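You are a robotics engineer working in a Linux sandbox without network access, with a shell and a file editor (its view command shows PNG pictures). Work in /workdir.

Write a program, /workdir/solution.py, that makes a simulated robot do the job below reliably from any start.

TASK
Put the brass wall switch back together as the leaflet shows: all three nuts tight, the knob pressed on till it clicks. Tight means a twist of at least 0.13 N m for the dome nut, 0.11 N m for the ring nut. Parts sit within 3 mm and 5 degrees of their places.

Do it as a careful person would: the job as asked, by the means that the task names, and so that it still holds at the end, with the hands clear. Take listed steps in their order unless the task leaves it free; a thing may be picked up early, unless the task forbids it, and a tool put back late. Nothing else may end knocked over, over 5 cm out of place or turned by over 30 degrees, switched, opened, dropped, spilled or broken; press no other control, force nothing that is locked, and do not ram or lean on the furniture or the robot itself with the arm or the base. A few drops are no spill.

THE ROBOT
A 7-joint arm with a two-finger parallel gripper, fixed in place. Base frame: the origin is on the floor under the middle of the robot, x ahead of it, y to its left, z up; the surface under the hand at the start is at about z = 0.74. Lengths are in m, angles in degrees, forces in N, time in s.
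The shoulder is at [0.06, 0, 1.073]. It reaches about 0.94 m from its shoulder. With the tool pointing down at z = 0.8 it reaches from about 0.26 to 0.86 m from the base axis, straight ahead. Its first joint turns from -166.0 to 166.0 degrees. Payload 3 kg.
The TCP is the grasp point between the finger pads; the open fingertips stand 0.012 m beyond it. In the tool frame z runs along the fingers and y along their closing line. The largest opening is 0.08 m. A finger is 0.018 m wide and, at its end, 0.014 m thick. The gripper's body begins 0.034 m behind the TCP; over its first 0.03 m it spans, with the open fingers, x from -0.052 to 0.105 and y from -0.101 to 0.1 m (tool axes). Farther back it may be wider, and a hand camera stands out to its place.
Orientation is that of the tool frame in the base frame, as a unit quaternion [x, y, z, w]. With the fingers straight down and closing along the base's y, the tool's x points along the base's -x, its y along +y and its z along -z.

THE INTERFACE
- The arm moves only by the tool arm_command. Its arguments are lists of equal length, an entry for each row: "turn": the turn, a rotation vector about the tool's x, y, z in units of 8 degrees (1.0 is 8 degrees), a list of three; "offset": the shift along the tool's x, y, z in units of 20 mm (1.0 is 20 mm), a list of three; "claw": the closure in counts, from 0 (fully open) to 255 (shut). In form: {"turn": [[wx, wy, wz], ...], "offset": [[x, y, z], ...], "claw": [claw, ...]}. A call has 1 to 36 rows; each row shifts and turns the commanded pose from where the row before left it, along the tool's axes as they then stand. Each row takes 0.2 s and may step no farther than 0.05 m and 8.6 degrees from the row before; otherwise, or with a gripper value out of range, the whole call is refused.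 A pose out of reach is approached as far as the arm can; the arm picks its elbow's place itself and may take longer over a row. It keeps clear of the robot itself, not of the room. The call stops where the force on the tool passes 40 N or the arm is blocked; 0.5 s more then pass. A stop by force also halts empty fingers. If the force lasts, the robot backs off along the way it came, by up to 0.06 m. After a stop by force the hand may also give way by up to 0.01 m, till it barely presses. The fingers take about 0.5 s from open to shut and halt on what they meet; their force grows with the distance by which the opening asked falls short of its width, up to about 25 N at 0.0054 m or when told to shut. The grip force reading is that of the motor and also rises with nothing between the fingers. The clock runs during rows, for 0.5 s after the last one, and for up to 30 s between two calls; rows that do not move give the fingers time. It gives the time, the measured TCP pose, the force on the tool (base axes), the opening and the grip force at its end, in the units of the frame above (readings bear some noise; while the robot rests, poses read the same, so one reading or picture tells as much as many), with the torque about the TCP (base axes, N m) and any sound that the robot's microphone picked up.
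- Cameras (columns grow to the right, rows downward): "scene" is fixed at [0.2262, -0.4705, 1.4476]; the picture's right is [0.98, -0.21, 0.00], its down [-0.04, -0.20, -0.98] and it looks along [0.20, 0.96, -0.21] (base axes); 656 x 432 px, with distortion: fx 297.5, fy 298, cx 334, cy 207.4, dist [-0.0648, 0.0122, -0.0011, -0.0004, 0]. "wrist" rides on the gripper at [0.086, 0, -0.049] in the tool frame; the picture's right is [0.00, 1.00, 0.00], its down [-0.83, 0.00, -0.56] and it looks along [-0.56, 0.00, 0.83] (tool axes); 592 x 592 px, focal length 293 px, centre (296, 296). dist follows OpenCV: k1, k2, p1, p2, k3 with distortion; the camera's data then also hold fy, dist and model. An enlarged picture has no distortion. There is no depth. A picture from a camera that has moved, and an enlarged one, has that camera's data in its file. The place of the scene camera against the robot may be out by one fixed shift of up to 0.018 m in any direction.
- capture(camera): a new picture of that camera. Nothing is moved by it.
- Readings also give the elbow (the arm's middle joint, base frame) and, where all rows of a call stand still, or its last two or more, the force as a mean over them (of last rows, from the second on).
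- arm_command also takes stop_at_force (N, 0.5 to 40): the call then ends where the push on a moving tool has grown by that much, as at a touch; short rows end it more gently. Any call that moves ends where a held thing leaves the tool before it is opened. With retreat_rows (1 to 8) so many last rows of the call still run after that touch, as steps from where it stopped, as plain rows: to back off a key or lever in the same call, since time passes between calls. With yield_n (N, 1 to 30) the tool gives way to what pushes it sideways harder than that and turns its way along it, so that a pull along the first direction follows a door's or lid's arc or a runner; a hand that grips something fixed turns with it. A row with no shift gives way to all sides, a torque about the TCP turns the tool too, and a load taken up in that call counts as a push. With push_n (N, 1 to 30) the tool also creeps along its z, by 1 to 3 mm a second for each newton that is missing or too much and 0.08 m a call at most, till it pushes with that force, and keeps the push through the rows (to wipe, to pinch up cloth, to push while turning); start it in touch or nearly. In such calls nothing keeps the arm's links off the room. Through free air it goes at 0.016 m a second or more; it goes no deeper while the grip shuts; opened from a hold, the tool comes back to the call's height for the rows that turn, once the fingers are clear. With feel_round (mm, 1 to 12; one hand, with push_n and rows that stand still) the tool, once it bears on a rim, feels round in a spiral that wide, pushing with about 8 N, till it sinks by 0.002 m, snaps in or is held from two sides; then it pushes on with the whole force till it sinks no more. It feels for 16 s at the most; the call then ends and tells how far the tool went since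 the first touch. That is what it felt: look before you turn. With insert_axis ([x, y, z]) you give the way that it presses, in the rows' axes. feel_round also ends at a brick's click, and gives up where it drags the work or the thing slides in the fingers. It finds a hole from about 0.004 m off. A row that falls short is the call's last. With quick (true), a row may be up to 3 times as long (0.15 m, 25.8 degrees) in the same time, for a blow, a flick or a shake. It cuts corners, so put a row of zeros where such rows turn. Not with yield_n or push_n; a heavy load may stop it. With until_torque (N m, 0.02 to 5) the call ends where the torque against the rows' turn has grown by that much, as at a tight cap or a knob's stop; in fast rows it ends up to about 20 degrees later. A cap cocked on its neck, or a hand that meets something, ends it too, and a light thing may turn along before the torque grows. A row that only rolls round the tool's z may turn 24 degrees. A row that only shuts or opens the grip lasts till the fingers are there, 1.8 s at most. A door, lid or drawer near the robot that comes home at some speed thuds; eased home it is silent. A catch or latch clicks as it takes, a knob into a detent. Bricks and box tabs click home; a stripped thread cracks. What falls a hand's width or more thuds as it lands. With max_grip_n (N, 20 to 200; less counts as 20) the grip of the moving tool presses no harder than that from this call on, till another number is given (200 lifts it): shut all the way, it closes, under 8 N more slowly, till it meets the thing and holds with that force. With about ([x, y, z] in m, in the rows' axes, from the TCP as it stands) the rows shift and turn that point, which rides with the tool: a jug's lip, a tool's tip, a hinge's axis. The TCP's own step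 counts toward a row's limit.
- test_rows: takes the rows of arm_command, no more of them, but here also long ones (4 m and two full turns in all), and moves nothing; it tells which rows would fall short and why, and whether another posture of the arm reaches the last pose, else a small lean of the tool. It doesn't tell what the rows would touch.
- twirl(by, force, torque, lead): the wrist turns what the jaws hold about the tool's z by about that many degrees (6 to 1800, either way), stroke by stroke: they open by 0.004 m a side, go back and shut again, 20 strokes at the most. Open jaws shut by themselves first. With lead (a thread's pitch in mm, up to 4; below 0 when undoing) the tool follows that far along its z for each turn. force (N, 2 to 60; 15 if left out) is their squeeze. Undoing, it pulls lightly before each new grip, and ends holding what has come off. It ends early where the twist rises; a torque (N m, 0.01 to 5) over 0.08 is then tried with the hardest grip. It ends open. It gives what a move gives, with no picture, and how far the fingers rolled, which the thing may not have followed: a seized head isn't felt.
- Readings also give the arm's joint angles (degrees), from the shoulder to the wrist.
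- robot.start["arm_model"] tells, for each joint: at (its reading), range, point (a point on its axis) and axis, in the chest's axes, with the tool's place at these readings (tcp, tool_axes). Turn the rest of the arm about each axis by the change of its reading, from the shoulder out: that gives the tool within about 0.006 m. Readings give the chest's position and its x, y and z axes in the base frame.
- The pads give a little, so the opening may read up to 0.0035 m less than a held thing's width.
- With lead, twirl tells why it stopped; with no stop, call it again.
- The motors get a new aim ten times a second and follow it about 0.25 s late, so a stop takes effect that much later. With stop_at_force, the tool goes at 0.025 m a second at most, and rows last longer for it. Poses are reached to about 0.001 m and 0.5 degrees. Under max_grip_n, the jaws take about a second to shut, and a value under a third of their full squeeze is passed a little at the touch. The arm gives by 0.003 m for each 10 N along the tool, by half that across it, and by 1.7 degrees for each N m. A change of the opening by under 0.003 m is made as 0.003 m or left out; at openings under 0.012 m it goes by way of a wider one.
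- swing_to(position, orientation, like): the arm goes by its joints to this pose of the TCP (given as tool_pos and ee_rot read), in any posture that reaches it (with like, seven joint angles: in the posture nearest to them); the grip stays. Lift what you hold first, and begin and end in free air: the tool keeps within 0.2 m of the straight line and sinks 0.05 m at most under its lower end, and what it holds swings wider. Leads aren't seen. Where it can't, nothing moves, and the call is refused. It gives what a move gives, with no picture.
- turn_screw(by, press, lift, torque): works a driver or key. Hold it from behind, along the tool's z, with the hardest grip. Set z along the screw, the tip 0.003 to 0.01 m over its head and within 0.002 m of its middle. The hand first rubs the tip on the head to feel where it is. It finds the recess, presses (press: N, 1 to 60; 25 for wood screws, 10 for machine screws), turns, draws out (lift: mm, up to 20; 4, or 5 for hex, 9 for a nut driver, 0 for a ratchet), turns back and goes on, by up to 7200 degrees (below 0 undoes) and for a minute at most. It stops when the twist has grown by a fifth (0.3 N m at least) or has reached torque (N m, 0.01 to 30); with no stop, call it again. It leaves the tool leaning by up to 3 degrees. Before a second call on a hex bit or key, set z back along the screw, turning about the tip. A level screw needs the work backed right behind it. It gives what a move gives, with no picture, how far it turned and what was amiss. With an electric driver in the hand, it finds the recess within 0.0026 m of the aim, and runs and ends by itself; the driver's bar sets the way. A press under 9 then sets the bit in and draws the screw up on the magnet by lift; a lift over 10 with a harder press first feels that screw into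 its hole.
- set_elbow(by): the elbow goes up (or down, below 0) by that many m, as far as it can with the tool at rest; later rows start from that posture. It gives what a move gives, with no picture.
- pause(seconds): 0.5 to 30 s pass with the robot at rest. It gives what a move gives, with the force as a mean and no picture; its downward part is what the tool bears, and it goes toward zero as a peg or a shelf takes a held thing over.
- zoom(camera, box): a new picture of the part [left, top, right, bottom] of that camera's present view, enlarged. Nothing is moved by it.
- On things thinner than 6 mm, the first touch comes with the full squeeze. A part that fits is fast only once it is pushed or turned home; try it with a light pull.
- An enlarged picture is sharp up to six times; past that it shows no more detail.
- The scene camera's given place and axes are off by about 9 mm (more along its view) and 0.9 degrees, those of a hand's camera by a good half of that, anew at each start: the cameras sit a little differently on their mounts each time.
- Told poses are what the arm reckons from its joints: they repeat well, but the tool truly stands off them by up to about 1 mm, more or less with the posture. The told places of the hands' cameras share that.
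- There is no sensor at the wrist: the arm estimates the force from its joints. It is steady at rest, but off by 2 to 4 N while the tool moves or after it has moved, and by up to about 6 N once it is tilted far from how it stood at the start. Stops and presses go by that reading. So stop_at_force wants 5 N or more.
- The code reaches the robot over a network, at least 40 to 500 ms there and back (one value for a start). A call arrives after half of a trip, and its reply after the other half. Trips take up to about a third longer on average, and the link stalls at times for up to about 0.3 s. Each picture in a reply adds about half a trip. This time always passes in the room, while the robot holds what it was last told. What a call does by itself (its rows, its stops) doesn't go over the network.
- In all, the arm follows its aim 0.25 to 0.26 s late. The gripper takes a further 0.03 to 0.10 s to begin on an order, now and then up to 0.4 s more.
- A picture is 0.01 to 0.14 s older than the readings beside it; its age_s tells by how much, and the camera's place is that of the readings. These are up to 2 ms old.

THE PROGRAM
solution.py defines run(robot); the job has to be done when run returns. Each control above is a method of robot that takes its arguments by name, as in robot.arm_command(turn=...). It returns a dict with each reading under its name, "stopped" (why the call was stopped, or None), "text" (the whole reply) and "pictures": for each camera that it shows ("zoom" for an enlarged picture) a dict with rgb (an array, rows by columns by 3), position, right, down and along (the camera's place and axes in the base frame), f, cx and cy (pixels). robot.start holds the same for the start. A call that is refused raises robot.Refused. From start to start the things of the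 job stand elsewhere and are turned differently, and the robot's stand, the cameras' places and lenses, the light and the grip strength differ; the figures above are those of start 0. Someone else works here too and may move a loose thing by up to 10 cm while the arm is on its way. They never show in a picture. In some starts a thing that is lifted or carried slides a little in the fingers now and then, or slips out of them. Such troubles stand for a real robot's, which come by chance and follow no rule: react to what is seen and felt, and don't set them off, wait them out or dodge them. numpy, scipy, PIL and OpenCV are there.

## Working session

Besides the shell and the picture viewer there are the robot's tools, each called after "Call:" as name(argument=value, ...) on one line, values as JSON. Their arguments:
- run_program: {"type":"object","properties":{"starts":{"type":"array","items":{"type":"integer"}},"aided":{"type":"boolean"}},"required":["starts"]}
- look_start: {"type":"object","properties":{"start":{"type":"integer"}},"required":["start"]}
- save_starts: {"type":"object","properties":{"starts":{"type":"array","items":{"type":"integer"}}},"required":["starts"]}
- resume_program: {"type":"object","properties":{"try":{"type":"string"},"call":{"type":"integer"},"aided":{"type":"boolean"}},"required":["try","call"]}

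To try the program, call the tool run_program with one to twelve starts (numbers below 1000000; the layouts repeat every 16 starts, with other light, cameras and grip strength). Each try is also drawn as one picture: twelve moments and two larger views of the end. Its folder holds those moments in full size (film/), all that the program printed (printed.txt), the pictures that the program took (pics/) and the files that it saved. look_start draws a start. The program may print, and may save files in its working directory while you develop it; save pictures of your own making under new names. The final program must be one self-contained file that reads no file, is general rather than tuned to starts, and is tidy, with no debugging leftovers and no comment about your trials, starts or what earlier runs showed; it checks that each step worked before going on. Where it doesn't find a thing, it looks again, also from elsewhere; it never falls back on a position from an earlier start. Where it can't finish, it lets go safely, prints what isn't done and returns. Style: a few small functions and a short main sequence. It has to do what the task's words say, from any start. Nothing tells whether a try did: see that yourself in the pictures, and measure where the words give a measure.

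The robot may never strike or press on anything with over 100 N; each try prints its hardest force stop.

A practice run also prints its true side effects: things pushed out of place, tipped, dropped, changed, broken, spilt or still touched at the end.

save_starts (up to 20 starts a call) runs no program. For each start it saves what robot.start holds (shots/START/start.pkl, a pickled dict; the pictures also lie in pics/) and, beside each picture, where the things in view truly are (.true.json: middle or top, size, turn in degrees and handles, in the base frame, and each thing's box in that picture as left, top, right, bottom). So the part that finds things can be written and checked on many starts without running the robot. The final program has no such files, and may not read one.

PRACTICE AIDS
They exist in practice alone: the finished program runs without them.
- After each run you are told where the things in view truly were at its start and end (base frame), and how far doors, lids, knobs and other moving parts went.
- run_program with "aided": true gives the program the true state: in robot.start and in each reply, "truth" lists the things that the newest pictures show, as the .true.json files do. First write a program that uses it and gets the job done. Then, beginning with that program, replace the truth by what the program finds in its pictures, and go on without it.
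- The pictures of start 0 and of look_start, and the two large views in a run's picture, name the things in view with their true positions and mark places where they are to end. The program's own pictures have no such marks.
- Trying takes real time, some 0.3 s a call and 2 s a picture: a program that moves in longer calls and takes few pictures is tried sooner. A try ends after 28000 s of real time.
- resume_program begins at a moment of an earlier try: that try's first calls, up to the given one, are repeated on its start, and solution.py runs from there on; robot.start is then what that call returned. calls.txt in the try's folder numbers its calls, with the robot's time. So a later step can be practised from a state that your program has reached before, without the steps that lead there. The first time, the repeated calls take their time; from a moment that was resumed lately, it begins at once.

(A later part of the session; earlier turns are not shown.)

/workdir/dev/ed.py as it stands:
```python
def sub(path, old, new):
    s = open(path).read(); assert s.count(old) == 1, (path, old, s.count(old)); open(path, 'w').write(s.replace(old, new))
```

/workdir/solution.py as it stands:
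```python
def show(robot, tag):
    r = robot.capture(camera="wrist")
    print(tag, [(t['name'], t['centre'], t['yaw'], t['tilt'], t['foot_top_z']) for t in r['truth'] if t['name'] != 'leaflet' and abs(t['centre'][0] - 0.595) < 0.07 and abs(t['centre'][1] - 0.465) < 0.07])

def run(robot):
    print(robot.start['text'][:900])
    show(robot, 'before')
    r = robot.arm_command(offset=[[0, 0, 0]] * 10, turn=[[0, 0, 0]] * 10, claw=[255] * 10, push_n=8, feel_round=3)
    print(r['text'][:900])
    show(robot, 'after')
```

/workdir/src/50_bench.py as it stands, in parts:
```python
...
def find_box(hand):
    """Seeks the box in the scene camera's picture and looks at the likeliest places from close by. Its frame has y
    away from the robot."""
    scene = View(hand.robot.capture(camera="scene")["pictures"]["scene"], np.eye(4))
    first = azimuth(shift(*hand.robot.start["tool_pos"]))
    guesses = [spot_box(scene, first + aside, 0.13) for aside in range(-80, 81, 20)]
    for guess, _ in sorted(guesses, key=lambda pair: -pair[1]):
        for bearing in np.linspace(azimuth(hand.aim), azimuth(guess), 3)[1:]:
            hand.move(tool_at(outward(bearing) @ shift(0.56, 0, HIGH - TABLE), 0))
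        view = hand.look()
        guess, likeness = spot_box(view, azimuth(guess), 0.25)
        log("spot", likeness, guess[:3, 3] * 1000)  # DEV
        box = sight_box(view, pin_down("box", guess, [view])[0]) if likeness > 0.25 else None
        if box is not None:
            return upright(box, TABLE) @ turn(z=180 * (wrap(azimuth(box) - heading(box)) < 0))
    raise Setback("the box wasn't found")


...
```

```bash
cd /workdir && cat src/60* src/70* src/90*; cat dev/final.py dev/build.sh dev/sum.sh
```

```text
HOVER = 0.135


def check_place(hand, bench, part):
    """Looks closely at a standing part and brings its pose up to date."""
    view = hand.look(part.crate(22), solids_of(bench.fixed))
    pose, share = pin_down(part.kind, part.pose, [view])
    log("check", part.kind, round(share, 2), step_between(part.pose, pose)[[0, 1, 5]]); draw(view, [(part.kind, pose)], "check")  # DEV
    if share < 0.45:
        raise Setback(f"the {part.kind} isn't where it was seen")
    part.pose = pose


def sight_load(held, tool, view):
    """The pose of a held part. One view hardly tells its distance, so the likeliest causes are tried first: it sits
    as it was taken, it has slid down or aside between the pads, it lies there in any other way."""
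    along_pads = abs(tool[:3, 1] @ held.pose[:3, :3]) < 0.7
    freedom = np.where(along_pads, (1, 1, 0.3), 0.3).tolist() + np.where(along_pads, 0.3, 1).tolist()
    pose, share = settle(held.shape, held.pose, [view], freedom, MM)
    if share < 0.8:
        moves = np.vstack([np.outer(np.arange(1.2, 9, 0.4), (0, 0, -MM)), np.outer(np.arange(-1.6, 1.7, 0.4), tool[:3, 0] * MM)])
        swings = [tool @ turn(y=angle) @ inv(tool) @ held.pose for angle in (range(-8, 9) if held.kind in STRIPS else [0])]
        slid, more = settle(held.shape, match(held.shape, swings, moves, [view], 0.5 * MM), [view], freedom, MM)
        log("slid", round(more, 2), step_between(held.pose, slid))  # DEV
        pose, share = (slid, more) if more > share + 0.05 else (pose, share)
    if share < 0.55:
        askew = sweep(held.shape, held.pose, [view], 0.008, np.arange(-20, 21, 2), 0.5 * MM, tool @ turn(x=90))
        askew, more = settle(held.shape, askew, [view], np.multiply(freedom, 3), MM)
        log("askew", round(more, 2), step_between(held.pose, askew))  # DEV
        pose, share = (askew, more) if more > share + 0.25 else (pose, share)
    log("load", held.kind, round(share, 2), step_between(held.pose, pose), truth(held.kind, pose)); draw(view, [(held.kind, pose), (held.kind, held.pose)], "load")  # DEV
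    return pose


def check_load(hand, bench):
    """Looks at the held part and brings its pose up to date."""
    held = Thing(hand.load.kind, hand.pose @ hand.load.pose)
    hand.load.pose = inv(hand.pose) @ sight_load(held, hand.pose, hand.look(held.crate(8), solids_of(bench.fixed)))


def go_over(hand, bench, part):
    """Brings the hand over a part, turned for its best grasp; gives that grasp."""
    grasp, merit = best_grasp(part, bench.others(), bench.table)
    if grasp is None:
        raise Setback(f"there is no way to grasp the {part.kind}")
    log("grasp", part.kind, grasp.note, round(merit, 1), truth(part.kind, part.pose))  # DEV
    travel(hand, bench, raised(part.pose @ grasp.tool, part.points[:, 2].min() + HOVER))
    return grasp


def descend(hand, goal, stride):
    """Goes down to a pose and stops at a touch; tries once more, since the force reading wavers."""
    return any(hand.move(goal, stride, stop_at_force=8) for _ in range(2))


def pick_up(hand, bench, part):
    """Takes a loose part; tells whether it can be fitted from this grasp."""
    bench.handled.add(part.kind)
    grasp = go_over(hand, bench, part)
    if bench.stands(part):
        hand.grip(OPEN)
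        check_place(hand, bench, part)
        grasp = go_over(hand, bench, part)
    tool = part.pose @ grasp.tool
    hand.grip(grasp.opening)
    hand.move(raised(tool, hand.aim[2, 3] - 0.03))
    if descend(hand, shift(z=0.022) @ tool, 0.005):
        descend(hand, tool, 0.002)
    log("down", step_between(tool, hand.pose), hand.reply["stopped"] or "")  # DEV
    if hand.pose[2, 3] > tool[2, 3] + 2 * MM:
        raise Setback(f"the hand met something on its way to the {part.kind}")
    hand.grip(0)
    log("width", hand.opening, hand.reply["gripper_force"])  # DEV
    if abs(hand.opening - grasp.width + 0.7 * MM) > grasp.leeway:
        raise Setback(f"the fingers closed on {hand.opening / MM:.0f} mm instead of the {part.kind}")
    bench.loose.remove(part)
    hand.load = Thing(part.kind, inv(grasp.tool))
    hand.load.pose[[0, 2], 3] = (inv(hand.pose) @ part.pose)[[0, 2], 3]
    if not hand.move(shift(z=0.008) @ hand.aim, 0.003, stop_at_force=15):
        hand.grip(grasp.opening)
        raise Setback(f"the {part.kind} doesn't come free")
    return grasp.direct


def landing(hand):
    """The tool's pose over a top at which the load comes down on it, as nearly upright as the hand's body allows."""
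    blocks = hand_blocks(hand.opening + 0.007)
    for lean in np.linspace(np.degrees(np.arctan2(hand.load.pose[0, 2], -hand.load.pose[2, 2])), 0, 90):
        tool = DOWN @ turn(y=lean)
        points = apply(tool, hand.load.points)
        top = min(points[:, 2].min(), lowest(tool, blocks[len(BODY):]) - MM)
        if lowest(tool, BODY) > top:
            break
    return shift(*-(points.min(0) + points.max(0))[:2] / 2, -top) @ tool


def free_place(hand, bench):
    """A place before the box where the load can be set down and then be taken as it has to be fitted."""
    things, down = bench.others() + bench.finished(), landing(hand)
    points, blocks = points_of(things), hand_blocks(hand.opening + 0.01, hand.load)
    spots, here = lattice(np.arange(-0.32, 0.33, 0.02), np.arange(-0.17, -0.04, 0.02), 0).reshape(-1, 3), inv(bench.box) @ hand.pose
    spots = apply(bench.box, sorted(spots, key=lambda spot: abs(spot[0] - here[0, 3]) + 2 * abs(spot[1] + 0.09)))
    for room, merit in ((20 * MM, 17), (10 * MM, 15), (4 * MM, 10)):
        for spot in spots:
            for angle in sorted(range(-150, 181, 30), key=abs):
                place = shift(*spot) @ turn(z=yaw(hand.pose) + angle)
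                part = Thing(hand.load.kind, upright(place @ down @ hand.load.pose, bench.table))
                if (slack(place @ down) > 0.02 and apply(inv(bench.box), part.points)[:, 1].min() > -0.215
                        and clearance(place @ down, blocks, points) > room and bench.merit(part, things) > merit):
                    return place
    raise Setback("there is no free place on the table")


def let_go(hand, bench):
    """Opens a little and draws straight up."""
    hand.grip(min(hand.opening + (3.5 if hand.opening < 0.015 else 7) * MM, OPEN))
    hand.move(raised(hand.aim, max(hand.aim[2, 3], bench.table + HOVER)), 0.01)


def set_down(hand, bench):
    """Puts the load on a free place. One that couldn't be turned quite upright is let fall into its balance and
    looked at."""
    place, kind = free_place(hand, bench), hand.load.kind
    travel(hand, bench, shift(z=0.045) @ place @ landing(hand))
    check_load(hand, bench)
    goal = place @ landing(hand)
    part = Thing(kind, goal @ hand.load.pose)
    log("set down", kind, step_between(bench.box, place)[[0, 1, 5]], "lean", round(180 - tilt(goal)), "tilt", round(tilt(part.pose)), "gap", (part.points[:, 2].min() - bench.table) * 1000)  # DEV
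    if descend(hand, shift(z=0.005) @ goal, 0.004):
        hand.move(shift(z=-MM) @ goal, 0.0012, stop_at_force=6)
    let_go(hand, bench)
    if not bench.stands(part):
        part.pose, share = examine(hand, bench, kind, shift(*place[:3, 3]) @ turn(z=heading(bench.box)), 0.02)
        if share < 0.55:
            raise Setback(f"the {kind} isn't where it was put")
    bench.loose.append(Thing(kind, upright(part.pose, bench.table)) if bench.stands(part) else part)


def take(hand, bench, part):
    """Picks up a part, or else the neighbour that is in its way; tells whether the part can now be fitted."""
    first = part
    if bench.merit(part, bench.others()) < min(bench.merit(part, bench.fixed) - 4, 3):
        first = max((other for other in bench.loose if other is not part),
                    key=lambda other: (bench.merit(other, bench.others()) > -np.inf, bench.merit(part, bench.others(other))))
    return pick_up(hand, bench, first) and first is part


def hemmed_in(bench, part):
    """Whether the assembly will leave too little room for the hand by the time that a part is wanted."""
    later = bench.fixed + bench.finished()[:[step.kind for step in STEPS].index(part.kind)]
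    return bench.merit(part, later) < min(bench.merit(part, bench.others()) - 1, 6)


def clear_the_way(hand, bench):
    """Stands fallen parts up on free places, and moves there those that would be hemmed in."""
    for _ in range(10):
        part = next((part for part in bench.loose if not bench.stands(part) or hemmed_in(bench, part)), None)
        if part is None:
            return
        take(hand, bench, part)
        set_down(hand, bench)
    raise Setback(f"the {part.kind} couldn't be stood on a free place")


def fetch(hand, bench, kind):
    """Takes a part of this kind so that it can be fitted; one that stands awkwardly is first moved."""
    for _ in range(4):
        parts = [part for part in bench.loose if part.kind == kind]
        if not parts:
            raise Setback(f"no {kind} was found")
        if take(hand, bench, max(parts, key=lambda part: bench.merit(part, bench.others()))):
            return
        set_down(hand, bench)
    raise Setback(f"the {kind} couldn't be taken upright")
OVER = 88 * MM
FULL_TURN = (186, -94)
SHORT_STROKE = 50
NUT_OPENING = 23.5 * MM


def holding_at(hand, seat):
    """The tool's pose that has the load on its seat, turned as suits the wrist."""
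    kind = hand.load.kind
    angles = range(0, 360, 2) if kind in ROUND else [0] if kind == "plate" else [0, 180]
    tools = [seat @ turn(z=angle) @ inv(hand.load.pose) for angle in angles]
    return min(tools, key=lambda tool: abs(yaw(tool) - azimuth(tool) - (FULL_TURN[0] if kind in PITCH else 90)))


def line_up(hand, bench, step):
    """Brings the load over its seat and looks at it and at its guide; gives the seat as it is seen from there."""
    seat, guide = step.rest(bench.box), next(thing for thing in bench.fixed if thing.kind == step.guide)
    travel(hand, bench, holding_at(hand, raised(seat, bench.table + OVER)))
    check_load(hand, bench)
    held = Thing(hand.load.kind, hand.pose @ hand.load.pose)
    view = hand.look(guide.crate(2), solids_of(thing for thing in bench.fixed + [held] if thing is not guide))
    pose, share = settle(guide.shape, guide.pose, [view], (1, 1, 0.2, 0.05, 0.05, 0.3), 1.2 * MM)
    log("refit", guide.kind, round(share, 2), step_between(guide.pose, pose), truth(guide.kind, pose)); draw(view, [(guide.kind, pose)], "refit")  # DEV
    pose = pose if share > 0.3 else guide.pose
    if step.guide == "box" or step.guide == "grid":
        return upright(pose @ turn(z=180 * (abs(wrap(heading(pose) - heading(seat))) > 90)), seat[2, 3]) @ shift(step.x * MM)
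    return upright(pose, seat[2, 3])


def is_home(hand, seat):
    """Whether the load is down, or so nearly down that no edge can still hold it up."""
    return (hand.pose @ hand.load.pose)[2, 3] < seat[2, 3] + (1.3 if hand.load.kind in ROUND else 4) * MM


def bring_home(hand, bench, step):
    """Lowers the load onto its seat, and feels round where it bears on an edge."""
    for _ in range(4):
        seat = line_up(hand, bench, step)
        if apply(inv(hand.load.pose), (0, 0, TIPS))[2] < 0:
            raise Setback(f"the fingers reach below the {step.kind}")
        goal, hand.heard = holding_at(hand, seat), ""
        hand.move(raised(goal, hand.aim[2, 3]))
        hand.move(shift(z=bench.table + (step.entry + 4) * MM - seat[2, 3]) @ goal, 0.003, stop_at_force=8)
        hand.move(shift(z=-3 * MM) @ goal, 0.0012, stop_at_force=5 if step.kind in ROUND else 7)
        log("lower", step_between(goal, hand.pose), hand.reply["wrist_force"], bool(hand.reply["stopped"]))  # DEV
        if not is_home(hand, seat):
            hand.rows([np.zeros(6)] * 10, push_n=8, feel_round=3)
            hand.aim = hand.pose
            log("felt", step_between(goal, hand.pose), hand.heard, truth(step.kind, hand.pose @ hand.load.pose))  # DEV
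        if is_home(hand, seat):
            return
    raise Setback(f"the {step.kind} wouldn't go onto its seat")


def start_thread(hand):
    """Gives the held nut its first turn."""
    nut, sweep = shift(*(hand.aim @ hand.load.pose)[:3, 3]), np.ptp(FULL_TURN)
    sink = PITCH[hand.load.kind] * sweep / 360 + 0.5 * MM
    poses = [nut @ shift(z=-sink * share) @ turn(z=-sweep * share) @ inv(nut) @ hand.aim for share in np.linspace(0, 1, 36)]
    hand.rows([step_between(*pair) for pair in zip(poses, poses[1:])])
    hand.aim = hand.pose
    log("started", hand.reply["wrist_force"], hand.reply["stopped"] or "", truth(hand.load.kind, hand.pose @ hand.load.pose))  # DEV


def put_on(hand, bench, step):
    fetch(hand, bench, step.kind)
    bring_home(hand, bench, step)
    if step.kind in PITCH:
        start_thread(hand)
    pose = hand.pose @ hand.load.pose
    bench.seated[step] = Thing(step.kind, upright(pose, max(pose[2, 3], step.seat(bench.box)[2, 3])))
    let_go(hand, bench)


def inspect(hand, bench, step, most):
    """Looks at a part on the box from two sides, brings its pose up to date and tells how high over its seat it
    stands. If it stands higher than it may, or aside, it counts as loose again."""
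    part, seat, roll = bench.seated[step], step.seat(bench.box), yaw(hand.aim) - azimuth(hand.aim)
    views = [hand.look(part.crate(6 if part.kind in STRIPS else 20), solids_of(bench.others(part)))]
    hand.move(tool_at(hand.aim, roll + (90 if roll < 45 else -90)))
    views.append(hand.look(part.crate(6 if part.kind in STRIPS else 20), solids_of(bench.others(part))))
    part.pose, share = settle(part.shape, part.pose, views, (1, 1, 2) + ((0.01,) * 3 if part.kind in ROUND else (2,) * 3), 2 * MM)
    log("inspect", part.kind, round(share, 2), step_between(seat, part.pose), truth(part.kind, part.pose)); draw(views[1], [(part.kind, part.pose)], "inspect")  # DEV
    off = (part.pose - seat)[:3, 3]
    if share < 0.33 or norm(off[:2]) > 3.5 * MM or off[2] > most or tilt(part.pose) > 4:
        del bench.seated[step]
        raise Setback(f"the {part.kind} isn't seen in its place")
    return off[2]


def strokes(hand, start, sweep, count):
    """Turns a nut stroke by stroke, from a pose of the tool through an angle."""
    rows = int(np.ceil(sweep / 23.5))
    forth, rest = [(0, 0, 0, 0, 0, sweep / rows)] * rows, [np.zeros(6)]
    for pose in (raised(start, hand.aim[2, 3]), start):
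        hand.move(pose)
    for number in range(count):
        back = list(-np.array(forth)) + rest if number else []
        if not hand.rows(back + rest + forth + 2 * rest, [NUT_OPENING] * len(back) + [0] * (rows + 2) + [NUT_OPENING]):
            raise Setback("the hand was stopped in turning a nut")
    hand.aim = start @ turn(z=sweep)


def run_down(hand, bench, step):
    """Runs a nut nearly down by long strokes, with the fingertips over the switches."""
    nut, sink = bench.seated[step], PITCH[step.kind] * np.ptp(FULL_TURN) / 360
    for _ in range(5):
        hand.move(raised(hand.aim, bench.table + 0.11))
        left = inspect(hand, bench, step, 0.012) - (2 if step.kind == "ring" else 0.6) * MM
        count = min(round(left / sink), 4)
        if count < 1:
            return
        tips = max(nut.pose[2, 3] + 1.5 * MM, bench.table + 0.0708)
        strokes(hand, tool_at(raised(nut.pose, tips + TIPS), FULL_TURN[0]), np.ptp(FULL_TURN), count)
        nut.pose = shift(z=-count * sink) @ nut.pose


def tighten(hand, bench, step):
    """Runs a nut down, turns it by short strokes between the switches till it holds the twist, and nips it up."""
    nut, seat = bench.seated[step], step.seat(bench.box)
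    travel(hand, bench, tool_at(raised(seat, bench.table + 0.11), FULL_TURN[1]))
    hand.grip(NUT_OPENING)
    run_down(hand, bench, step)
    roll = wrap(heading(bench.box) + 180 - azimuth(seat)) + SHORT_STROKE / 2
    start = tool_at(raised(nut.pose, seat[2, 3] + 2 * MM + TIPS), roll)
    hand.move(raised(start, hand.aim[2, 3]))

    def holds_against(times):
        hand.move(start, 0.01)
        return hand.twirl(SHORT_STROKE, PITCH[step.kind], times * TWIST[step.kind])

    tight = any(holds_against(1.1) for _ in range(24))
    log("tight", tight, truth(nut.kind, nut.pose))  # DEV
    holds_against(1.5)
    log("nipped", hand.reply["stopped"], hand.reply["fingers rolled"], truth(nut.kind, nut.pose))  # DEV
    let_go(hand, bench)
    nut.pose = raised(nut.pose, seat[2, 3])
    inspect(hand, bench, step, 2.5 * MM)
    if not tight:
        raise Setback(f"the {step.kind} nut doesn't get tight")


def press_on(hand, bench, step):
    """Presses the knob's top with the shut fingers till it clicks."""
    knob = bench.seated[step]
    top = tool_at(raised(knob.pose, knob.points[:, 2].max() + TIPS), 90)
    travel(hand, bench, raised(top, bench.table + HOVER))
    hand.grip(0)
    hand.move(shift(z=0.01) @ top, 0.01)
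    hand.move(shift(z=-0.004) @ top, 0.0012, stop_at_force=6)
    for force in (15, 23, 30):
        if "snap" not in hand.heard:
            hand.rows([np.zeros(6)] * 15, push_n=force)
    log("pressed", step_between(top, hand.pose), hand.reply["wrist_force"], hand.heard)  # DEV
    hand.aim, knob.pose = hand.pose, raised(knob.pose, step.seat(bench.box)[2, 3])
    hand.move(raised(top, bench.table + HOVER + 0.01), 0.005)
    hand.grip(OPEN)
    inspect(hand, bench, step, 2.5 * MM)
    if "snap" not in hand.heard:
        raise Setback("the knob didn't click")
def free_hand(hand, bench):
    """Puts down what is held, if need be right where the hand is, and draws up."""
    hand.aim = hand.pose
    with suppress(Setback):
        if hand.load:
            set_down(hand, bench)
    with suppress(Setback):
        if hand.load:
            hand.move(raised(hand.aim, bench.table + TIPS), 0.003, stop_at_force=6)
    let_go(hand, bench)


def assemble(hand, bench):
    """Takes up the work where it stands."""
    survey(hand, bench)
    clear_the_way(hand, bench)
    for step in STEPS[len(bench.done):]:
        log("=====", step.kind); keep(hand, bench)  # DEV
        if step not in bench.seated:
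            put_on(hand, bench, step)
        if step.kind in PITCH:
            tighten(hand, bench, step)
        elif step.kind == "knob":
            press_on(hand, bench, step)
        else:
            inspect(hand, bench, step, 2.5 * MM)
        bench.done.append(step)


def run(robot):
    hand, bench = Hand(robot), None
    for _ in range(12):
        try:
            hand.unwind()
            bench = bench or calibrate(hand)
            assemble(hand, bench)
            break
        except (Setback, robot.Refused) as trouble:
            print("Setback:", trouble)
            log("SETBACK", trouble); bench and keep(hand, bench)  # DEV
            if bench:
                free_hand(hand, bench)
    hand.move(raised(hand.aim, TABLE + 0.25))
    left = [step.kind for step in STEPS[len(bench.done) if bench else 0:]]
    print("Not done: " + ", ".join(left) if left else "The switch is together.")
"""Builds the final solution.py from src, without the development lines."""
import glob, re, sys
text = "\n\n".join(open(f).read() for f in sorted(glob.glob('/workdir/src/[0-9]*')))
text = re.sub(r",\n +note=.*# DEV\n +\)", ")", text)
text = re.sub(r"(?m)^.*# DEV\n", "", text)
text = text.replace("import Rotation\n\n\nMM", "import Rotation\n\nMM")
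open(sys.argv[1], 'w').write(text)
#!/bin/bash
# usage: build.sh out files...
out=$1; shift; : > $out; first=1
for f in "$@"; do [ $first = 1 ] || printf '\n\n' >> $out; first=0; cat $f >> $out; done
#!/bin/bash
for d in runs/$1_start*; do echo "--- $d grip $(grep ' width ' $d/log.txt | tail -1 | awk '{print $5}')"; grep -E "${2:-SETBACK|SLIP|STOPPED|short|felt|examine|Traceback|Error|tight|nipped|pressed|crack}" $d/log.txt | cut -c1-${3:-130} | sed 's/the twist at the wrist rose to the torque asked for/TW/'; done
```

```bash
cd /workdir && python - <<'E'
exec(open('dev/ed.py').read())
sub('src/50_bench.py', 'if likeness > 0.25 else None', 'if likeness > 0.3 else None')
E
dev/build.sh solution.py src/[0-9]* dev/helper.py && python -c "import ast;ast.parse(open('solution.py').read())" && wc solution.py
```

```text
 1456  8975 70165 solution.py
```

Call:
run_program(starts=[56,57,58,59,60,61,62,63,64,65,66,67])

```text
start 56: the program ran to its end; ended at 1132 s after 439 calls; force stops 0; side effects: none; picture: runs/042_start56/film.png
truly, at the start (base frame, m): switch grid middle [0.4, 0.754, 0.744], turned -84.0 degrees; rocker switch middle [0.313, 0.64, 0.759], turned -8.0 degrees; rocker switch middle [0.39, 0.493, 0.759], turned 27.0 degrees; dimmer module middle [0.465, 0.444, 0.766], turned 6.0 degrees; pilot lamp middle [0.51, 0.598, 0.759], turned -58.0 degrees; brass cover plate middle [0.758, 0.278, 0.746], turned -101.0 degrees; dome nut middle [0.681, 0.519, 0.747], turned -135.0 degrees; dome nut middle [0.471, 0.368, 0.747], turned 43.0 degrees; ring nut middle [0.577, 0.352, 0.744], turned 89.0 degrees; dimmer knob middle [0.558, 0.277, 0.75], turned 103.0 degrees
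truly, at the end (base frame, m): switch grid middle [0.594, 0.467, 0.787], turned -45.0 degrees; rocker switch middle [0.583, 0.478, 0.79], turned 135.0 degrees; rocker switch middle [0.561, 0.5, 0.79], turned 135.0 degrees; pilot lamp middle [0.627, 0.435, 0.79], turned -45.0 degrees; brass cover plate middle [0.594, 0.468, 0.797], turned -45.0 degrees; dome nut middle [0.54, 0.521, 0.811], turned 141.0 degrees; dome nut middle [0.648, 0.413, 0.811], turned -116.0 degrees; dimmer knob middle [0.605, 0.456, 0.816], turned -83.0 degrees; leaflet middle [0.763, 0.636, 0.873], turned -45.0 degrees
Setback: a part slipped out of the fingers
The switch is together.

start 57: the program ran to its end; ended at 1525 s after 503 calls; force stops 0; side effects: none; picture: runs/042_start57/film.png
truly, at the start (base frame, m): switch grid middle [0.395, 0.668, 0.744], turned 27.0 degrees; rocker switch middle [0.221, 0.666, 0.759], turned 124.0 degrees; rocker switch middle [0.41, 0.394, 0.759], turned 163.0 degrees; dimmer module middle [0.267, 0.539, 0.766], turned 48.0 degrees; pilot lamp middle [0.455, 0.589, 0.759], turned 9.0 degrees; brass cover plate middle [0.7, 0.143, 0.746], turned -41.0 degrees; dome nut middle [0.562, 0.525, 0.747], turned 160.0 degrees; dome nut middle [0.543, 0.316, 0.747], turned -109.0 degrees; ring nut middle [0.411, 0.292, 0.744], turned -1.0 degrees; dimmer knob middle [0.785, 0.327, 0.75], turned -53.0 degrees
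truly, at the end (base frame, m): switch grid middle [0.559, 0.431, 0.787], turned 135.0 degrees; rocker switch middle [0.526, 0.464, 0.79], turned 135.0 degrees; rocker switch middle [0.548, 0.442, 0.79], turned -45.0 degrees; pilot lamp middle [0.592, 0.398, 0.79], turned -46.0 degrees; brass cover plate middle [0.559, 0.431, 0.797], turned -44.0 degrees; dome nut middle [0.612, 0.378, 0.811], turned 58.0 degrees; dome nut middle [0.505, 0.485, 0.811], turned -60.0 degrees; dimmer knob middle [0.569, 0.42, 0.816], turned 122.0 degrees; leaflet middle [0.727, 0.6, 0.873], turned -45.0 degrees
Setback: the fingers closed on 11 mm instead of the grid
Setback: a part slipped out of the fingers
The switch is together.

start 58: the program ran to its end; ended at 1318 s after 480 calls; force stops 1, the hardest at 40 N; side effects: none; picture: runs/042_start58/film.png
truly, at the start (base frame, m): switch grid middle [0.479, 0.631, 0.744], turned -49.0 degrees; rocker switch middle [0.465, 0.458, 0.759], turned -158.0 degrees; rocker switch middle [0.35, 0.461, 0.759], turned 86.0 degrees; dimmer module middle [0.74, 0.425, 0.766], turned 9.0 degrees; pilot lamp middle [0.416, 0.409, 0.759], turned -144.0 degrees; brass cover plate middle [0.867, 0.192, 0.746], turned 137.0 degrees; dome nut middle [0.634, 0.274, 0.747], turned 38.0 degrees; dome nut middle [0.752, 0.274, 0.747], turned 25.0 degrees; ring nut middle [0.545, 0.392, 0.744], turned -111.0 degrees; dimmer knob middle [0.697, 0.233, 0.75], turned 152.0 degrees
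truly, at the end (base frame, m): switch grid middle [0.63, 0.431, 0.787], turned -45.0 degrees; rocker switch middle [0.596, 0.464, 0.79], turned -45.0 degrees; rocker switch middle [0.619, 0.442, 0.79], turned 135.0 degrees; pilot lamp middle [0.662, 0.398, 0.79], turned -45.0 degrees; brass cover plate middle [0.629, 0.432, 0.797], turned -45.0 degrees; dome nut middle [0.576, 0.485, 0.811], turned -133.0 degrees; dome nut middle [0.683, 0.378, 0.811], turned -117.0 degrees; dimmer knob middle [0.64, 0.42, 0.816], turned -38.0 degrees; leaflet middle [0.798, 0.6, 0.873], turned -45.0 degrees
Setback: the fingers closed on 67 mm instead of the grid
Setback: the fingers closed on 0 mm instead of the dimmer
The switch is together.

start 59: the program ran to its end; ended at 1701 s after 469 calls; force stops 0; side effects: none; picture: runs/042_start59/film.png
truly, at the start (base frame, m): switch grid middle [0.411, 0.687, 0.744], turned 37.0 degrees; rocker switch middle [0.531, 0.684, 0.759], turned -105.0 degrees; rocker switch middle [0.488, 0.53, 0.759], turned -55.0 degrees; dimmer module middle [0.636, 0.609, 0.766], turned -151.0 degrees; pilot lamp middle [0.244, 0.684, 0.759], turned 26.0 degrees; brass cover plate middle [0.84, 0.355, 0.746], turned 118.0 degrees; dome nut middle [0.45, 0.592, 0.747], turned -133.0 degrees; dome nut middle [0.754, 0.238, 0.747], turned -8.0 degrees; ring nut middle [0.564, 0.344, 0.744], turned 97.0 degrees; dimmer knob middle [0.451, 0.45, 0.75], turned -105.0 degrees
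truly, at the end (base frame, m): switch grid middle [0.411, 0.687, 0.744], turned 37.0 degrees; rocker switch middle [0.404, 0.545, 0.759], turned -165.0 degrees; rocker switch middle [0.488, 0.53, 0.759], turned -55.0 degrees; dimmer module middle [0.607, 0.679, 0.754], turned -75.0 degrees; pilot lamp middle [0.244, 0.684, 0.759], turned 26.0 degrees; brass cover plate middle [0.84, 0.355, 0.746], turned 118.0 degrees; dome nut middle [0.45, 0.592, 0.747], turned -133.0 degrees; dome nut middle [0.754, 0.238, 0.747], turned -8.0 degrees; ring nut middle [0.564, 0.344, 0.744], turned 97.0 degrees; dimmer knob middle [0.451, 0.45, 0.75], turned -105.0 degrees; leaflet middle [0.762, 0.706, 0.873], turned -45.0 degrees
Setback: a part slipped out of the fingers
Setback: there is no way to grasp the dimmer
Setback: there is no way to grasp the dimmer
Setback: there is no way to grasp the dimmer
Setback: there is no way to grasp the dimmer
Setback: there is no way to grasp the dimmer
Setback: there is no way to grasp the dimmer
Setback: there is no way to grasp the dimmer
Setback: there is no way to grasp the dimmer
Setback: there is no way to grasp the dimmer
Setback: there is no way to grasp the dimmer
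Setback: there is no way to grasp the dimmer
Not done: grid, rocker, rocker, dimmer, lamp, plate, ring, dome, dome, knob

start 60: the program ran to its end; ended at 1212 s after 473 calls; force stops 1, the hardest at 40 N; side effects: none; picture: runs/042_start60/film.png
truly, at the start (base frame, m): switch grid middle [0.231, 0.68, 0.744], turned 37.0 degrees; rocker switch middle [0.341, 0.575, 0.759], turned -63.0 degrees; rocker switch middle [0.294, 0.36, 0.759], turned -161.0 degrees; dimmer module middle [0.405, 0.387, 0.766], turned 112.0 degrees; pilot lamp middle [0.562, 0.282, 0.759], turned -60.0 degrees; brass cover plate middle [0.756, 0.284, 0.746], turned 174.0 degrees; dome nut middle [0.575, 0.103, 0.747], turned -65.0 degrees; dome nut middle [0.334, 0.482, 0.747], turned -90.0 degrees; ring nut middle [0.376, 0.46, 0.744], turned -169.0 degrees; dimmer knob middle [0.545, 0.15, 0.75], turned -125.0 degrees
truly, at the end (base frame, m): switch grid middle [0.488, 0.431, 0.787], turned 135.0 degrees; rocker switch middle [0.455, 0.464, 0.79], turned -45.0 degrees; rocker switch middle [0.477, 0.442, 0.79], turned -45.0 degrees; pilot lamp middle [0.521, 0.398, 0.79], turned -45.0 degrees; brass cover plate middle [0.488, 0.431, 0.797], turned -44.0 degrees; dome nut middle [0.434, 0.485, 0.811], turned -148.0 degrees; dome nut middle [0.542, 0.378, 0.811], turned 123.0 degrees; dimmer knob middle [0.499, 0.42, 0.816], turned 53.0 degrees; leaflet middle [0.588, 0.621, 0.873], turned -43.0 degrees
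Setback: a part slipped out of the fingers
The switch is together.

start 61: the program ran to its end; ended at 2251 s after 576 calls; force stops 0; side effects: sw dimmer on the floor; picture: runs/042_start61/film.png
truly, at the start (base frame, m): switch grid middle [0.264, 0.753, 0.744], turned 131.0 degrees; rocker switch middle [0.425, 0.599, 0.759], turned 106.0 degrees; rocker switch middle [0.465, 0.19, 0.759], turned 32.0 degrees; dimmer module middle [0.168, 0.536, 0.766], turned -179.0 degrees; pilot lamp middle [0.394, 0.374, 0.759], turned -24.0 degrees; brass cover plate middle [0.642, 0.231, 0.746], turned 134.0 degrees; dome nut middle [0.441, 0.348, 0.747], turned -155.0 degrees; dome nut middle [0.531, 0.122, 0.747], turned -1.0 degrees; ring nut middle [0.428, 0.249, 0.744], turned 49.0 degrees; dimmer knob middle [0.547, 0.376, 0.75], turned -145.0 degrees
truly, at the end (base frame, m): switch grid middle [0.454, 0.467, 0.787], turned 135.0 degrees; rocker switch middle [0.443, 0.478, 0.79], turned -45.0 degrees; rocker switch middle [0.421, 0.5, 0.79], turned 135.0 degrees; dimmer module middle [0.24, 0.636, 0.014], turned -143.0 degrees; pilot lamp middle [0.394, 0.374, 0.759], turned -24.0 degrees; brass cover plate middle [0.642, 0.231, 0.746], turned 134.0 degrees; dome nut middle [0.441, 0.348, 0.747], turned -155.0 degrees; dome nut middle [0.531, 0.122, 0.747], turned -1.0 degrees; ring nut middle [0.424, 0.251, 0.744], turned 42.0 degrees; dimmer knob middle [0.547, 0.376, 0.75], turned -145.0 degrees; leaflet middle [0.621, 0.627, 0.873], turned -44.0 degrees
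Setback: a part slipped out of the fingers
Setback: a part slipped out of the fingers
Setback: no dimmer was found
Setback: no dimmer was found
Setback: no dimmer was found
Setback: no dimmer was found
Setback: no dimmer was found
Setback: no dimmer was found
Setback: no dimmer was found
Setback: no dimmer was found
Setback: no dimmer was found
Setback: no dimmer was found
Not done: dimmer, lamp, plate, ring, dome, dome, knob

start 62: the program ran to its end; ended at 1851 s after 654 calls; force stops 1, the hardest at 85 N; side effects: none; picture: runs/042_start62/film.png
truly, at the start (base frame, m): switch grid middle [0.419, 0.706, 0.744], turned 142.0 degrees; rocker switch middle [0.264, 0.62, 0.759], turned 67.0 degrees; rocker switch middle [0.387, 0.548, 0.759], turned 44.0 degrees; dimmer module middle [0.442, 0.473, 0.766], turned 104.0 degrees; pilot lamp middle [0.613, 0.217, 0.759], turned -40.0 degrees; brass cover plate middle [0.726, 0.33, 0.746], turned 122.0 degrees; dome nut middle [0.558, 0.361, 0.747], turned -10.0 degrees; dome nut middle [0.563, 0.28, 0.747], turned 38.0 degrees; ring nut middle [0.48, 0.41, 0.744], turned -158.0 degrees; dimmer knob middle [0.465, 0.334, 0.75], turned -157.0 degrees
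truly, at the end (base frame, m): switch grid middle [0.559, 0.502, 0.787], turned -45.0 degrees; rocker switch middle [0.526, 0.535, 0.79], turned 135.0 degrees; rocker switch middle [0.548, 0.513, 0.79], turned -45.0 degrees; pilot lamp middle [0.592, 0.469, 0.79], turned 135.0 degrees; brass cover plate middle [0.559, 0.502, 0.797], turned -45.0 degrees; dome nut middle [0.505, 0.556, 0.811], turned 171.0 degrees; dome nut middle [0.612, 0.449, 0.811], turned -62.0 degrees; dimmer knob middle [0.57, 0.491, 0.816], turned 21.0 degrees; leaflet middle [0.707, 0.678, 0.873], turned -47.0 degrees
Setback: a part slipped out of the fingers
Setback: a part slipped out of the fingers
Setback: a part slipped out of the fingers
Setback: the rocker isn't where it was put
Setback: the ring isn't where it was seen
The switch is together.

start 63: the program ran to its end; ended at 1199 s after 451 calls; force stops 0; side effects: none; picture: runs/042_start63/film.png
truly, at the start (base frame, m): switch grid middle [0.318, 0.642, 0.744], turned -18.0 degrees; rocker switch middle [0.412, 0.771, 0.759], turned 160.0 degrees; rocker switch middle [0.456, 0.414, 0.759], turned 180.0 degrees; dimmer module middle [0.661, 0.526, 0.766], turned 141.0 degrees; pilot lamp middle [0.597, 0.222, 0.759], turned -14.0 degrees; brass cover plate middle [0.717, 0.344, 0.746], turned 62.0 degrees; dome nut middle [0.606, 0.406, 0.747], turned -95.0 degrees; dome nut middle [0.401, 0.517, 0.747], turned 122.0 degrees; ring nut middle [0.541, 0.294, 0.744], turned -8.0 degrees; dimmer knob middle [0.473, 0.494, 0.75], turned -102.0 degrees
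truly, at the end (base frame, m): switch grid middle [0.523, 0.538, 0.787], turned 135.0 degrees; rocker switch middle [0.512, 0.549, 0.79], turned -45.0 degrees; rocker switch middle [0.49, 0.571, 0.79], turned -45.0 degrees; pilot lamp middle [0.555, 0.505, 0.79], turned 135.0 degrees; brass cover plate middle [0.523, 0.538, 0.797], turned -45.0 degrees; dome nut middle [0.577, 0.484, 0.811], turned 48.0 degrees; dome nut middle [0.47, 0.591, 0.811], turned -6.0 degrees; dimmer knob middle [0.534, 0.527, 0.816], turned 6.0 degrees; leaflet middle [0.692, 0.706, 0.873], turned -45.0 degrees
The switch is together.

start 64: the program ran to its end; ended at 1141 s after 479 calls; force stops 0; side effects: none; picture: runs/042_start64/film.png
truly, at the start (base frame, m): switch grid middle [0.227, 0.677, 0.744], turned 51.0 degrees; rocker switch middle [0.3, 0.531, 0.759], turned 118.0 degrees; rocker switch middle [0.308, 0.387, 0.759], turned -137.0 degrees; dimmer module middle [0.551, 0.47, 0.766], turned -57.0 degrees; pilot lamp middle [0.38, 0.591, 0.759], turned 115.0 degrees; brass cover plate middle [0.719, 0.221, 0.746], turned 36.0 degrees; dome nut middle [0.365, 0.44, 0.747], turned 166.0 degrees; dome nut middle [0.279, 0.448, 0.747], turned 37.0 degrees; ring nut middle [0.596, 0.348, 0.744], turned -143.0 degrees; dimmer knob middle [0.566, 0.188, 0.75], turned 117.0 degrees
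truly, at the end (base frame, m): switch grid middle [0.488, 0.432, 0.787], turned 135.0 degrees; rocker switch middle [0.455, 0.465, 0.79], turned 135.0 degrees; rocker switch middle [0.476, 0.443, 0.79], turned -45.0 degrees; pilot lamp middle [0.52, 0.399, 0.79], turned 135.0 degrees; brass cover plate middle [0.487, 0.432, 0.797], turned -45.0 degrees; dome nut middle [0.541, 0.378, 0.811], turned 21.0 degrees; dome nut middle [0.434, 0.485, 0.811], turned -97.0 degrees; dimmer knob middle [0.499, 0.421, 0.816], turned -65.0 degrees; leaflet middle [0.642, 0.591, 0.873], turned -45.0 degrees
Setback: the fingers closed on 0 mm instead of the dome
The switch is together.

start 65: the program ran to its end; ended at 1143 s after 492 calls; force stops 0; side effects: none; picture: runs/042_start65/film.png
truly, at the start (base frame, m): switch grid middle [0.33, 0.497, 0.744], turned -133.0 degrees; rocker switch middle [0.422, 0.698, 0.759], turned -70.0 degrees; rocker switch middle [0.476, 0.41, 0.759], turned -60.0 degrees; dimmer module middle [0.406, 0.316, 0.766], turned -149.0 degrees; pilot lamp middle [0.657, 0.251, 0.759], turned 23.0 degrees; brass cover plate middle [0.854, 0.21, 0.746], turned 26.0 degrees; dome nut middle [0.353, 0.356, 0.747], turned -17.0 degrees; dome nut middle [0.807, 0.324, 0.747], turned -41.0 degrees; ring nut middle [0.685, 0.348, 0.744], turned 49.0 degrees; dimmer knob middle [0.547, 0.325, 0.75], turned -65.0 degrees
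truly, at the end (base frame, m): switch grid middle [0.559, 0.431, 0.787], turned -45.0 degrees; rocker switch middle [0.526, 0.464, 0.79], turned -45.0 degrees; rocker switch middle [0.548, 0.442, 0.79], turned -45.0 degrees; pilot lamp middle [0.591, 0.398, 0.79], turned 135.0 degrees; brass cover plate middle [0.558, 0.432, 0.797], turned -45.0 degrees; dome nut middle [0.505, 0.485, 0.811], turned -111.0 degrees; dome nut middle [0.612, 0.378, 0.811], turned -151.0 degrees; dimmer knob middle [0.57, 0.421, 0.816], turned 35.0 degrees; leaflet middle [0.727, 0.6, 0.873], turned -45.0 degrees
Setback: a part slipped out of the fingers
The switch is together.

start 66: the program ran to its end; ended at 1044 s after 426 calls; force stops 0; side effects: none; picture: runs/042_start66/film.png
truly, at the start (base frame, m): switch grid middle [0.276, 0.772, 0.744], turned 152.0 degrees; rocker switch middle [0.277, 0.452, 0.759], turned 127.0 degrees; rocker switch middle [0.304, 0.517, 0.759], turned -91.0 degrees; dimmer module middle [0.369, 0.363, 0.766], turned -129.0 degrees; pilot lamp middle [0.482, 0.282, 0.759], turned 84.0 degrees; brass cover plate middle [0.665, 0.206, 0.746], turned 70.0 degrees; dome nut middle [0.599, 0.377, 0.747], turned -120.0 degrees; dome nut middle [0.564, 0.541, 0.747], turned 142.0 degrees; ring nut middle [0.656, 0.421, 0.744], turned -105.0 degrees; dimmer knob middle [0.425, 0.422, 0.75], turned 30.0 degrees
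truly, at the end (base frame, m): switch grid middle [0.488, 0.503, 0.787], turned 135.0 degrees; rocker switch middle [0.455, 0.535, 0.79], turned 135.0 degrees; rocker switch middle [0.477, 0.514, 0.79], turned -45.0 degrees; pilot lamp middle [0.521, 0.47, 0.79], turned 135.0 degrees; brass cover plate middle [0.487, 0.502, 0.797], turned -44.0 degrees; dome nut middle [0.434, 0.556, 0.811], turned 6.0 degrees; dome nut middle [0.542, 0.448, 0.811], turned -15.0 degrees; dimmer knob middle [0.499, 0.492, 0.816], turned 139.0 degrees; leaflet middle [0.605, 0.687, 0.873], turned -45.0 degrees
The switch is together.

start 67: the program ran to its end; ended at 1838 s after 714 calls; force stops 0; side effects: none; picture: runs/042_start67/film.png
truly, at the start (base frame, m): switch grid middle [0.784, 0.164, 0.744], turned 48.0 degrees; rocker switch middle [0.7, 0.311, 0.759], turned 138.0 degrees; rocker switch middle [0.658, 0.062, 0.759], turned -123.0 degrees; dimmer module middle [0.569, 0.091, 0.766], turned 97.0 degrees; pilot lamp middle [0.675, -0.241, 0.759], turned -153.0 degrees; brass cover plate middle [0.832, -0.247, 0.746], turned -87.0 degrees; dome nut middle [0.549, 0.0, 0.747], turned 133.0 degrees; dome nut middle [0.631, -0.17, 0.747], turned -70.0 degrees; ring nut middle [0.852, 0.024, 0.744], turned 5.0 degrees; dimmer knob middle [0.674, -0.087, 0.75], turned 34.0 degrees
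truly, at the end (base frame, m): switch grid middle [0.75, -0.041, 0.787], turned 90.0 degrees; rocker switch middle [0.75, 0.006, 0.79], turned -90.0 degrees; rocker switch middle [0.75, -0.025, 0.79], turned -90.0 degrees; pilot lamp middle [0.75, -0.087, 0.79], turned -90.0 degrees; brass cover plate middle [0.75, -0.04, 0.797], turned -90.0 degrees; dome nut middle [0.75, -0.116, 0.811], turned -30.0 degrees; dome nut middle [0.75, 0.036, 0.811], turned -162.0 degrees; dimmer knob middle [0.75, -0.056, 0.816], turned 135.0 degrees; leaflet middle [0.989, -0.04, 0.873], turned -90.0 degrees
Setback: the arm didn't get where it was sent
Setback: the hand met something on its way to the grid
Setback: a part slipped out of the fingers
Setback: a part slipped out of the fingers
Setback: a part slipped out of the fingers
The switch is together.
```

```bash
cd /workdir; for s in 59 61; do echo "--- $s"; grep -vE "survey|sight|leaflet" runs/042_start$s/log.txt | head -60 | cut -c1-190; done
```

```text
--- 59
2 1 EXTRA {'taken': ''}
5 8 spot 0.7079 [591.5 537.6 740. ]
28 56 touches [740.5 740.5]
28 56 mount [ 2.2  2.4 -0.4  0.1 -0.3  0.1] [593.5 537.6 740.5] -44.9422 [0.7 0.8 0.7 0.7 0.8 0.8 0.7 0.8]
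41 80 grasp rocker (0, 0, -16, 8, 5.0, 9) 6.4 
44 110 check rocker 0.77 [-0.1 -0.2 -0.6]
44 110 grasp rocker (0, 0, -16, 8, 5.1, 9) 6.5 
48 119 down [ 0.3 -0.1  0.9 -0.1 -0.1 -0.1] 
49 120 width 0.041 43.2
54 129 slid 0.63 [ 0.  -0.3  0.   0.   0.1  0. ]
54 129 load rocker 0.67 [-1.  -0.3  0.2  0.1  0.3  0.1] 
54 129 set down rocker [-140.  -130.    60.3] lean 16 tilt 0 gap -0.0
58 139 grasp dimmer (0, 180, 24, 8, 6.0, 21) 8.0 
61 148 check dimmer 0.74 [-0.1 -0.2 -0.2]
61 148 grasp dimmer (0, 180, 24, 8, 6.0, 22) 8.0 
65 157 down [ 0.5  0.3  0.6 -0.1  0.1  0.1] 
66 158 width 0.041 42.9
68 162 STOPPED stopped in row 6: the held thing left the tool; the commanded pose is now the measured one [0.3, -0.8, -3.1]
68 162 SLIP at [-20.6  81.1 109. ]
68 162 SETBACK a part slipped out of the fingers
90 224 examine rocker 0.8 [-139.4 -128.4   -0.5] 0 
97 256 examine rocker 0.77 [-69.5 -80.6  -0.6] 0 
104 289 examine dimmer 0.68 [-68.3  97.3   9.3] 83 
104 289 SETBACK there is no way to grasp the dimmer
127 366 examine rocker 0.7 [-69.5 -80.8  -0.5] 0 
134 399 examine rocker 0.81 [-139.4 -128.5   -0.8] 0 
141 431 examine dimmer 0.67 [-68.2  97.3   9.2] 82 
141 431 SETBACK there is no way to grasp the dimmer
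163 508 examine rocker 0.75 [-139.3 -128.5   -0.4] 0 
170 541 examine rocker 0.78 [-69.5 -80.7  -0.1] 0 
177 573 examine dimmer 0.69 [-68.5  97.4   9.1] 82 
177 573 SETBACK there is no way to grasp the dimmer
200 653 examine rocker 0.73 [-139.4 -128.7   -0.8] 0 
207 686 examine rocker 0.77 [-69.6 -80.7  -0.4] 0 
214 719 examine dimmer 0.7 [-68.2  97.1   9.5] 83 
214 719 SETBACK there is no way to grasp the dimmer
236 794 examine rocker 0.75 [-139.5 -128.7   -0.6] 0 
243 826 examine rocker 0.77 [-69.5 -80.7  -0.4] 0 
250 858 examine dimmer 0.69 [-68.1  96.9   9.9] 83 
250 858 SETBACK there is no way to grasp the dimmer
272 931 examine rocker 0.74 [-139.3 -128.5   -0.5] 0 
279 961 examine rocker 0.79 [-69.6 -80.6  -0.5] 0 
286 992 examine dimmer 0.68 [-68.3  97.3   9.4] 83 
286 992 SETBACK there is no way to grasp the dimmer
308 1065 examine rocker 0.81 [-69.5 -80.7  -0.3] 0 
315 1095 examine rocker 0.76 [-139.2 -128.6   -0.8] 0 
322 1127 examine dimmer 0.69 [-68.   96.5  10.4] 84 
322 1127 SETBACK there is no way to grasp the dimmer
344 1200 examine rocker 0.78 [-139.4 -128.5   -0.5] 0 
351 1232 examine rocker 0.78 [-69.6 -80.8  -0.6] 0 
358 1265 examine dimmer 0.67 [-68.5  97.3   9. ] 81 
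358 1265 SETBACK there is no way to grasp the dimmer
380 1341 examine rocker 0.8 [-139.3 -128.6   -0.6] 0 
387 1373 examine rocker 0.77 [-69.4 -80.8  -0.5] 0 
394 1405 examine dimmer 0.69 [-68.3  96.9   9.5] 83 
394 1405 SETBACK there is no way to grasp the dimmer
416 1475 examine rocker 0.77 [-69.6 -80.8  -0.3] 0 
423 1507 examine rocker 0.83 [-139.2 -128.6   -0.4] 0 
430 1539 examine dimmer 0.68 [-68.2  97.    9.6] 83 
430 1539 SETBACK there is no way to grasp the dimmer
--- 61
2 1 EXTRA {'taken': ''}
5 9 spot 0.7563 [456.2 466.6 740. ]
28 57 touches [740.4 740.4]
28 57 mount [ 0.2  0.9 -3.2  0.   0.5 -0. ] [451.1 467.  740.4] -44.8796 [0.7 0.8 0.7 0.8 0.8 0.8 0.7 0.8]
41 81 ===== grid
41 81 grasp grid (0, 0, 0, 10, 46.7, 12) 15.9 
44 110 check grid 0.93 [0.5 0.2 0.3]
44 110 grasp grid (0, 0, 0, 10, 46.7, 11) 15.9 
48 121 down [-0.2  0.7 -0.4  0.1 -0.  -0. ] 
49 123 width 0.0573 30.4
53 131 load grid 0.85 [-0.1  0.2 -0.3  0.  -0.1 -0.2] 
54 131 refit box 0.91 [ 0.4  0.  -0.   0.   0.  -0. ] 
57 141 lower [-0.3 -0.4  0.2 -0.  -0.1  0. ] [1.1, 0.0, 2.1] True
62 148 inspect grid 0.92 [  -0.2    0.7   -0.3   -0.1   -1.5 -180. ] 
62 148 ===== rocker
62 148 grasp rocker (0, 0, 0, 8, 22.4, 41) 19.0 
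65 153 check rocker 0.86 [-0.2  0.5  0.1]
65 153 grasp rocker (0, 0, 0, 8, 21.9, 40) 19.0 
69 162 down [ 0.5  0.3 -0.3  0.1  0.   0. ] 
70 163 width 0.0413 31.4
73 168 STOPPED stopped in row 8: the held thing left the tool; the commanded pose is now the measured one [1.0, -1.0, -0.1]
73 168 SLIP at [ 114.4 -119.5  108.1]
73 168 SETBACK a part slipped out of the fingers
95 220 examine rocker 0.65 [ 215.7 -221.7    9.6] 82 
102 250 examine rocker 0.78 [-111.9   74.4   -0.5] 0 
102 250 grasp rocker ('lying', 42, 48, 10, 8.1, 4) 5.6 
107 286 down [-0.9 -0.4 -0.8 -0.1  0.  -0. ] 
108 287 width 0.0413 30.9
113 295 slid 0.71 [-1.   0.4 -1.5  0.   0.1 -0.1]
113 295 load rocker 0.71 [-1.   0.4 -1.5  0.   0.1 -0.1] 
113 295 set down rocker [140.  -90.  129.7] lean 34 tilt 0 gap -0.0
117 304 ===== rocker
117 304 grasp rocker (0, 0, 0, 8, 21.5, 116) 19.0 
120 314 check rocker 0.83 [ 0.5  1.  -1.8]
120 314 grasp rocker (0, 0, 0, 8, 19.5, 115) 19.0 
125 324 down [-0.4  0.5 -0.7 -0.2  0.2  0.2] 
126 325 width 0.041 30.6
130 332 slid 0.71 [ 1.   0.1 -3.7  0.  -0.2 -0. ]
130 332 load rocker 0.71 [ 1.   0.1 -3.7  0.  -0.2 -0. ] 
131 332 refit grid 0.89 [-0.2  0.2  0.  -0.   0.  -0. ] 
134 341 lower [ 0.7 -0.2 -0.3  0.2  0.1  0.3] [0.7, 0.2, 1.2] True
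139 348 inspect rocker 0.79 [  0.8   1.1  -0.    0.3  -0.4 179.8] 
139 348 ===== rocker
139 348 grasp rocker (0, 90, 16, 8, 4.4, 50) 8.4 
142 352 check rocker 0.88 [-0.2  0.4  0.1]
142 352 grasp rocker (0, 90, 16, 8, 4.5, 49) 8.7 
146 361 down [ 0.4 -0.5  0.6 -0.1  0.1 -0.1] 
147 362 width 0.0261 31.2
152 374 slid 0.7 [ 0.3  0.3 -0.1 -0.2  0.  -0. ]
152 374 load rocker 0.74 [0.3 0.4 0.1 0.6 0.  0. ] 
152 374 set down rocker [-120.  -110.   -88.4] lean 17 tilt 0 gap -0.0
156 383 grasp rocker (0, 0, 0, 8, 13.3, 117) 19.0 
159 388 check rocker 0.88 [ 0.5 -0.9  0.2]
159 388 grasp rocker (0, 0, 0, 8, 13.3, 118) 19.0 
164 398 down [ 0.2  0.1 -0.1 -0.  -0.1  0.1] 
165 400 width 0.0413 31.4
169 406 slid 0.6 [ 0.6  0.1 -0.1 -0.  -0.4  0. ]
169 406 load rocker 0.59 [ 0.6  0.1 -0.  -0.  -0.4  0. ] 
170 406 refit grid 0.95 [-0.6  0.   0.  -0.   0.  -0.1] 
173 416 lower [ 0.6 -0.5  0.1 -0.1  0.1  0. ] [0.5, -1.0, 0.9] True
```

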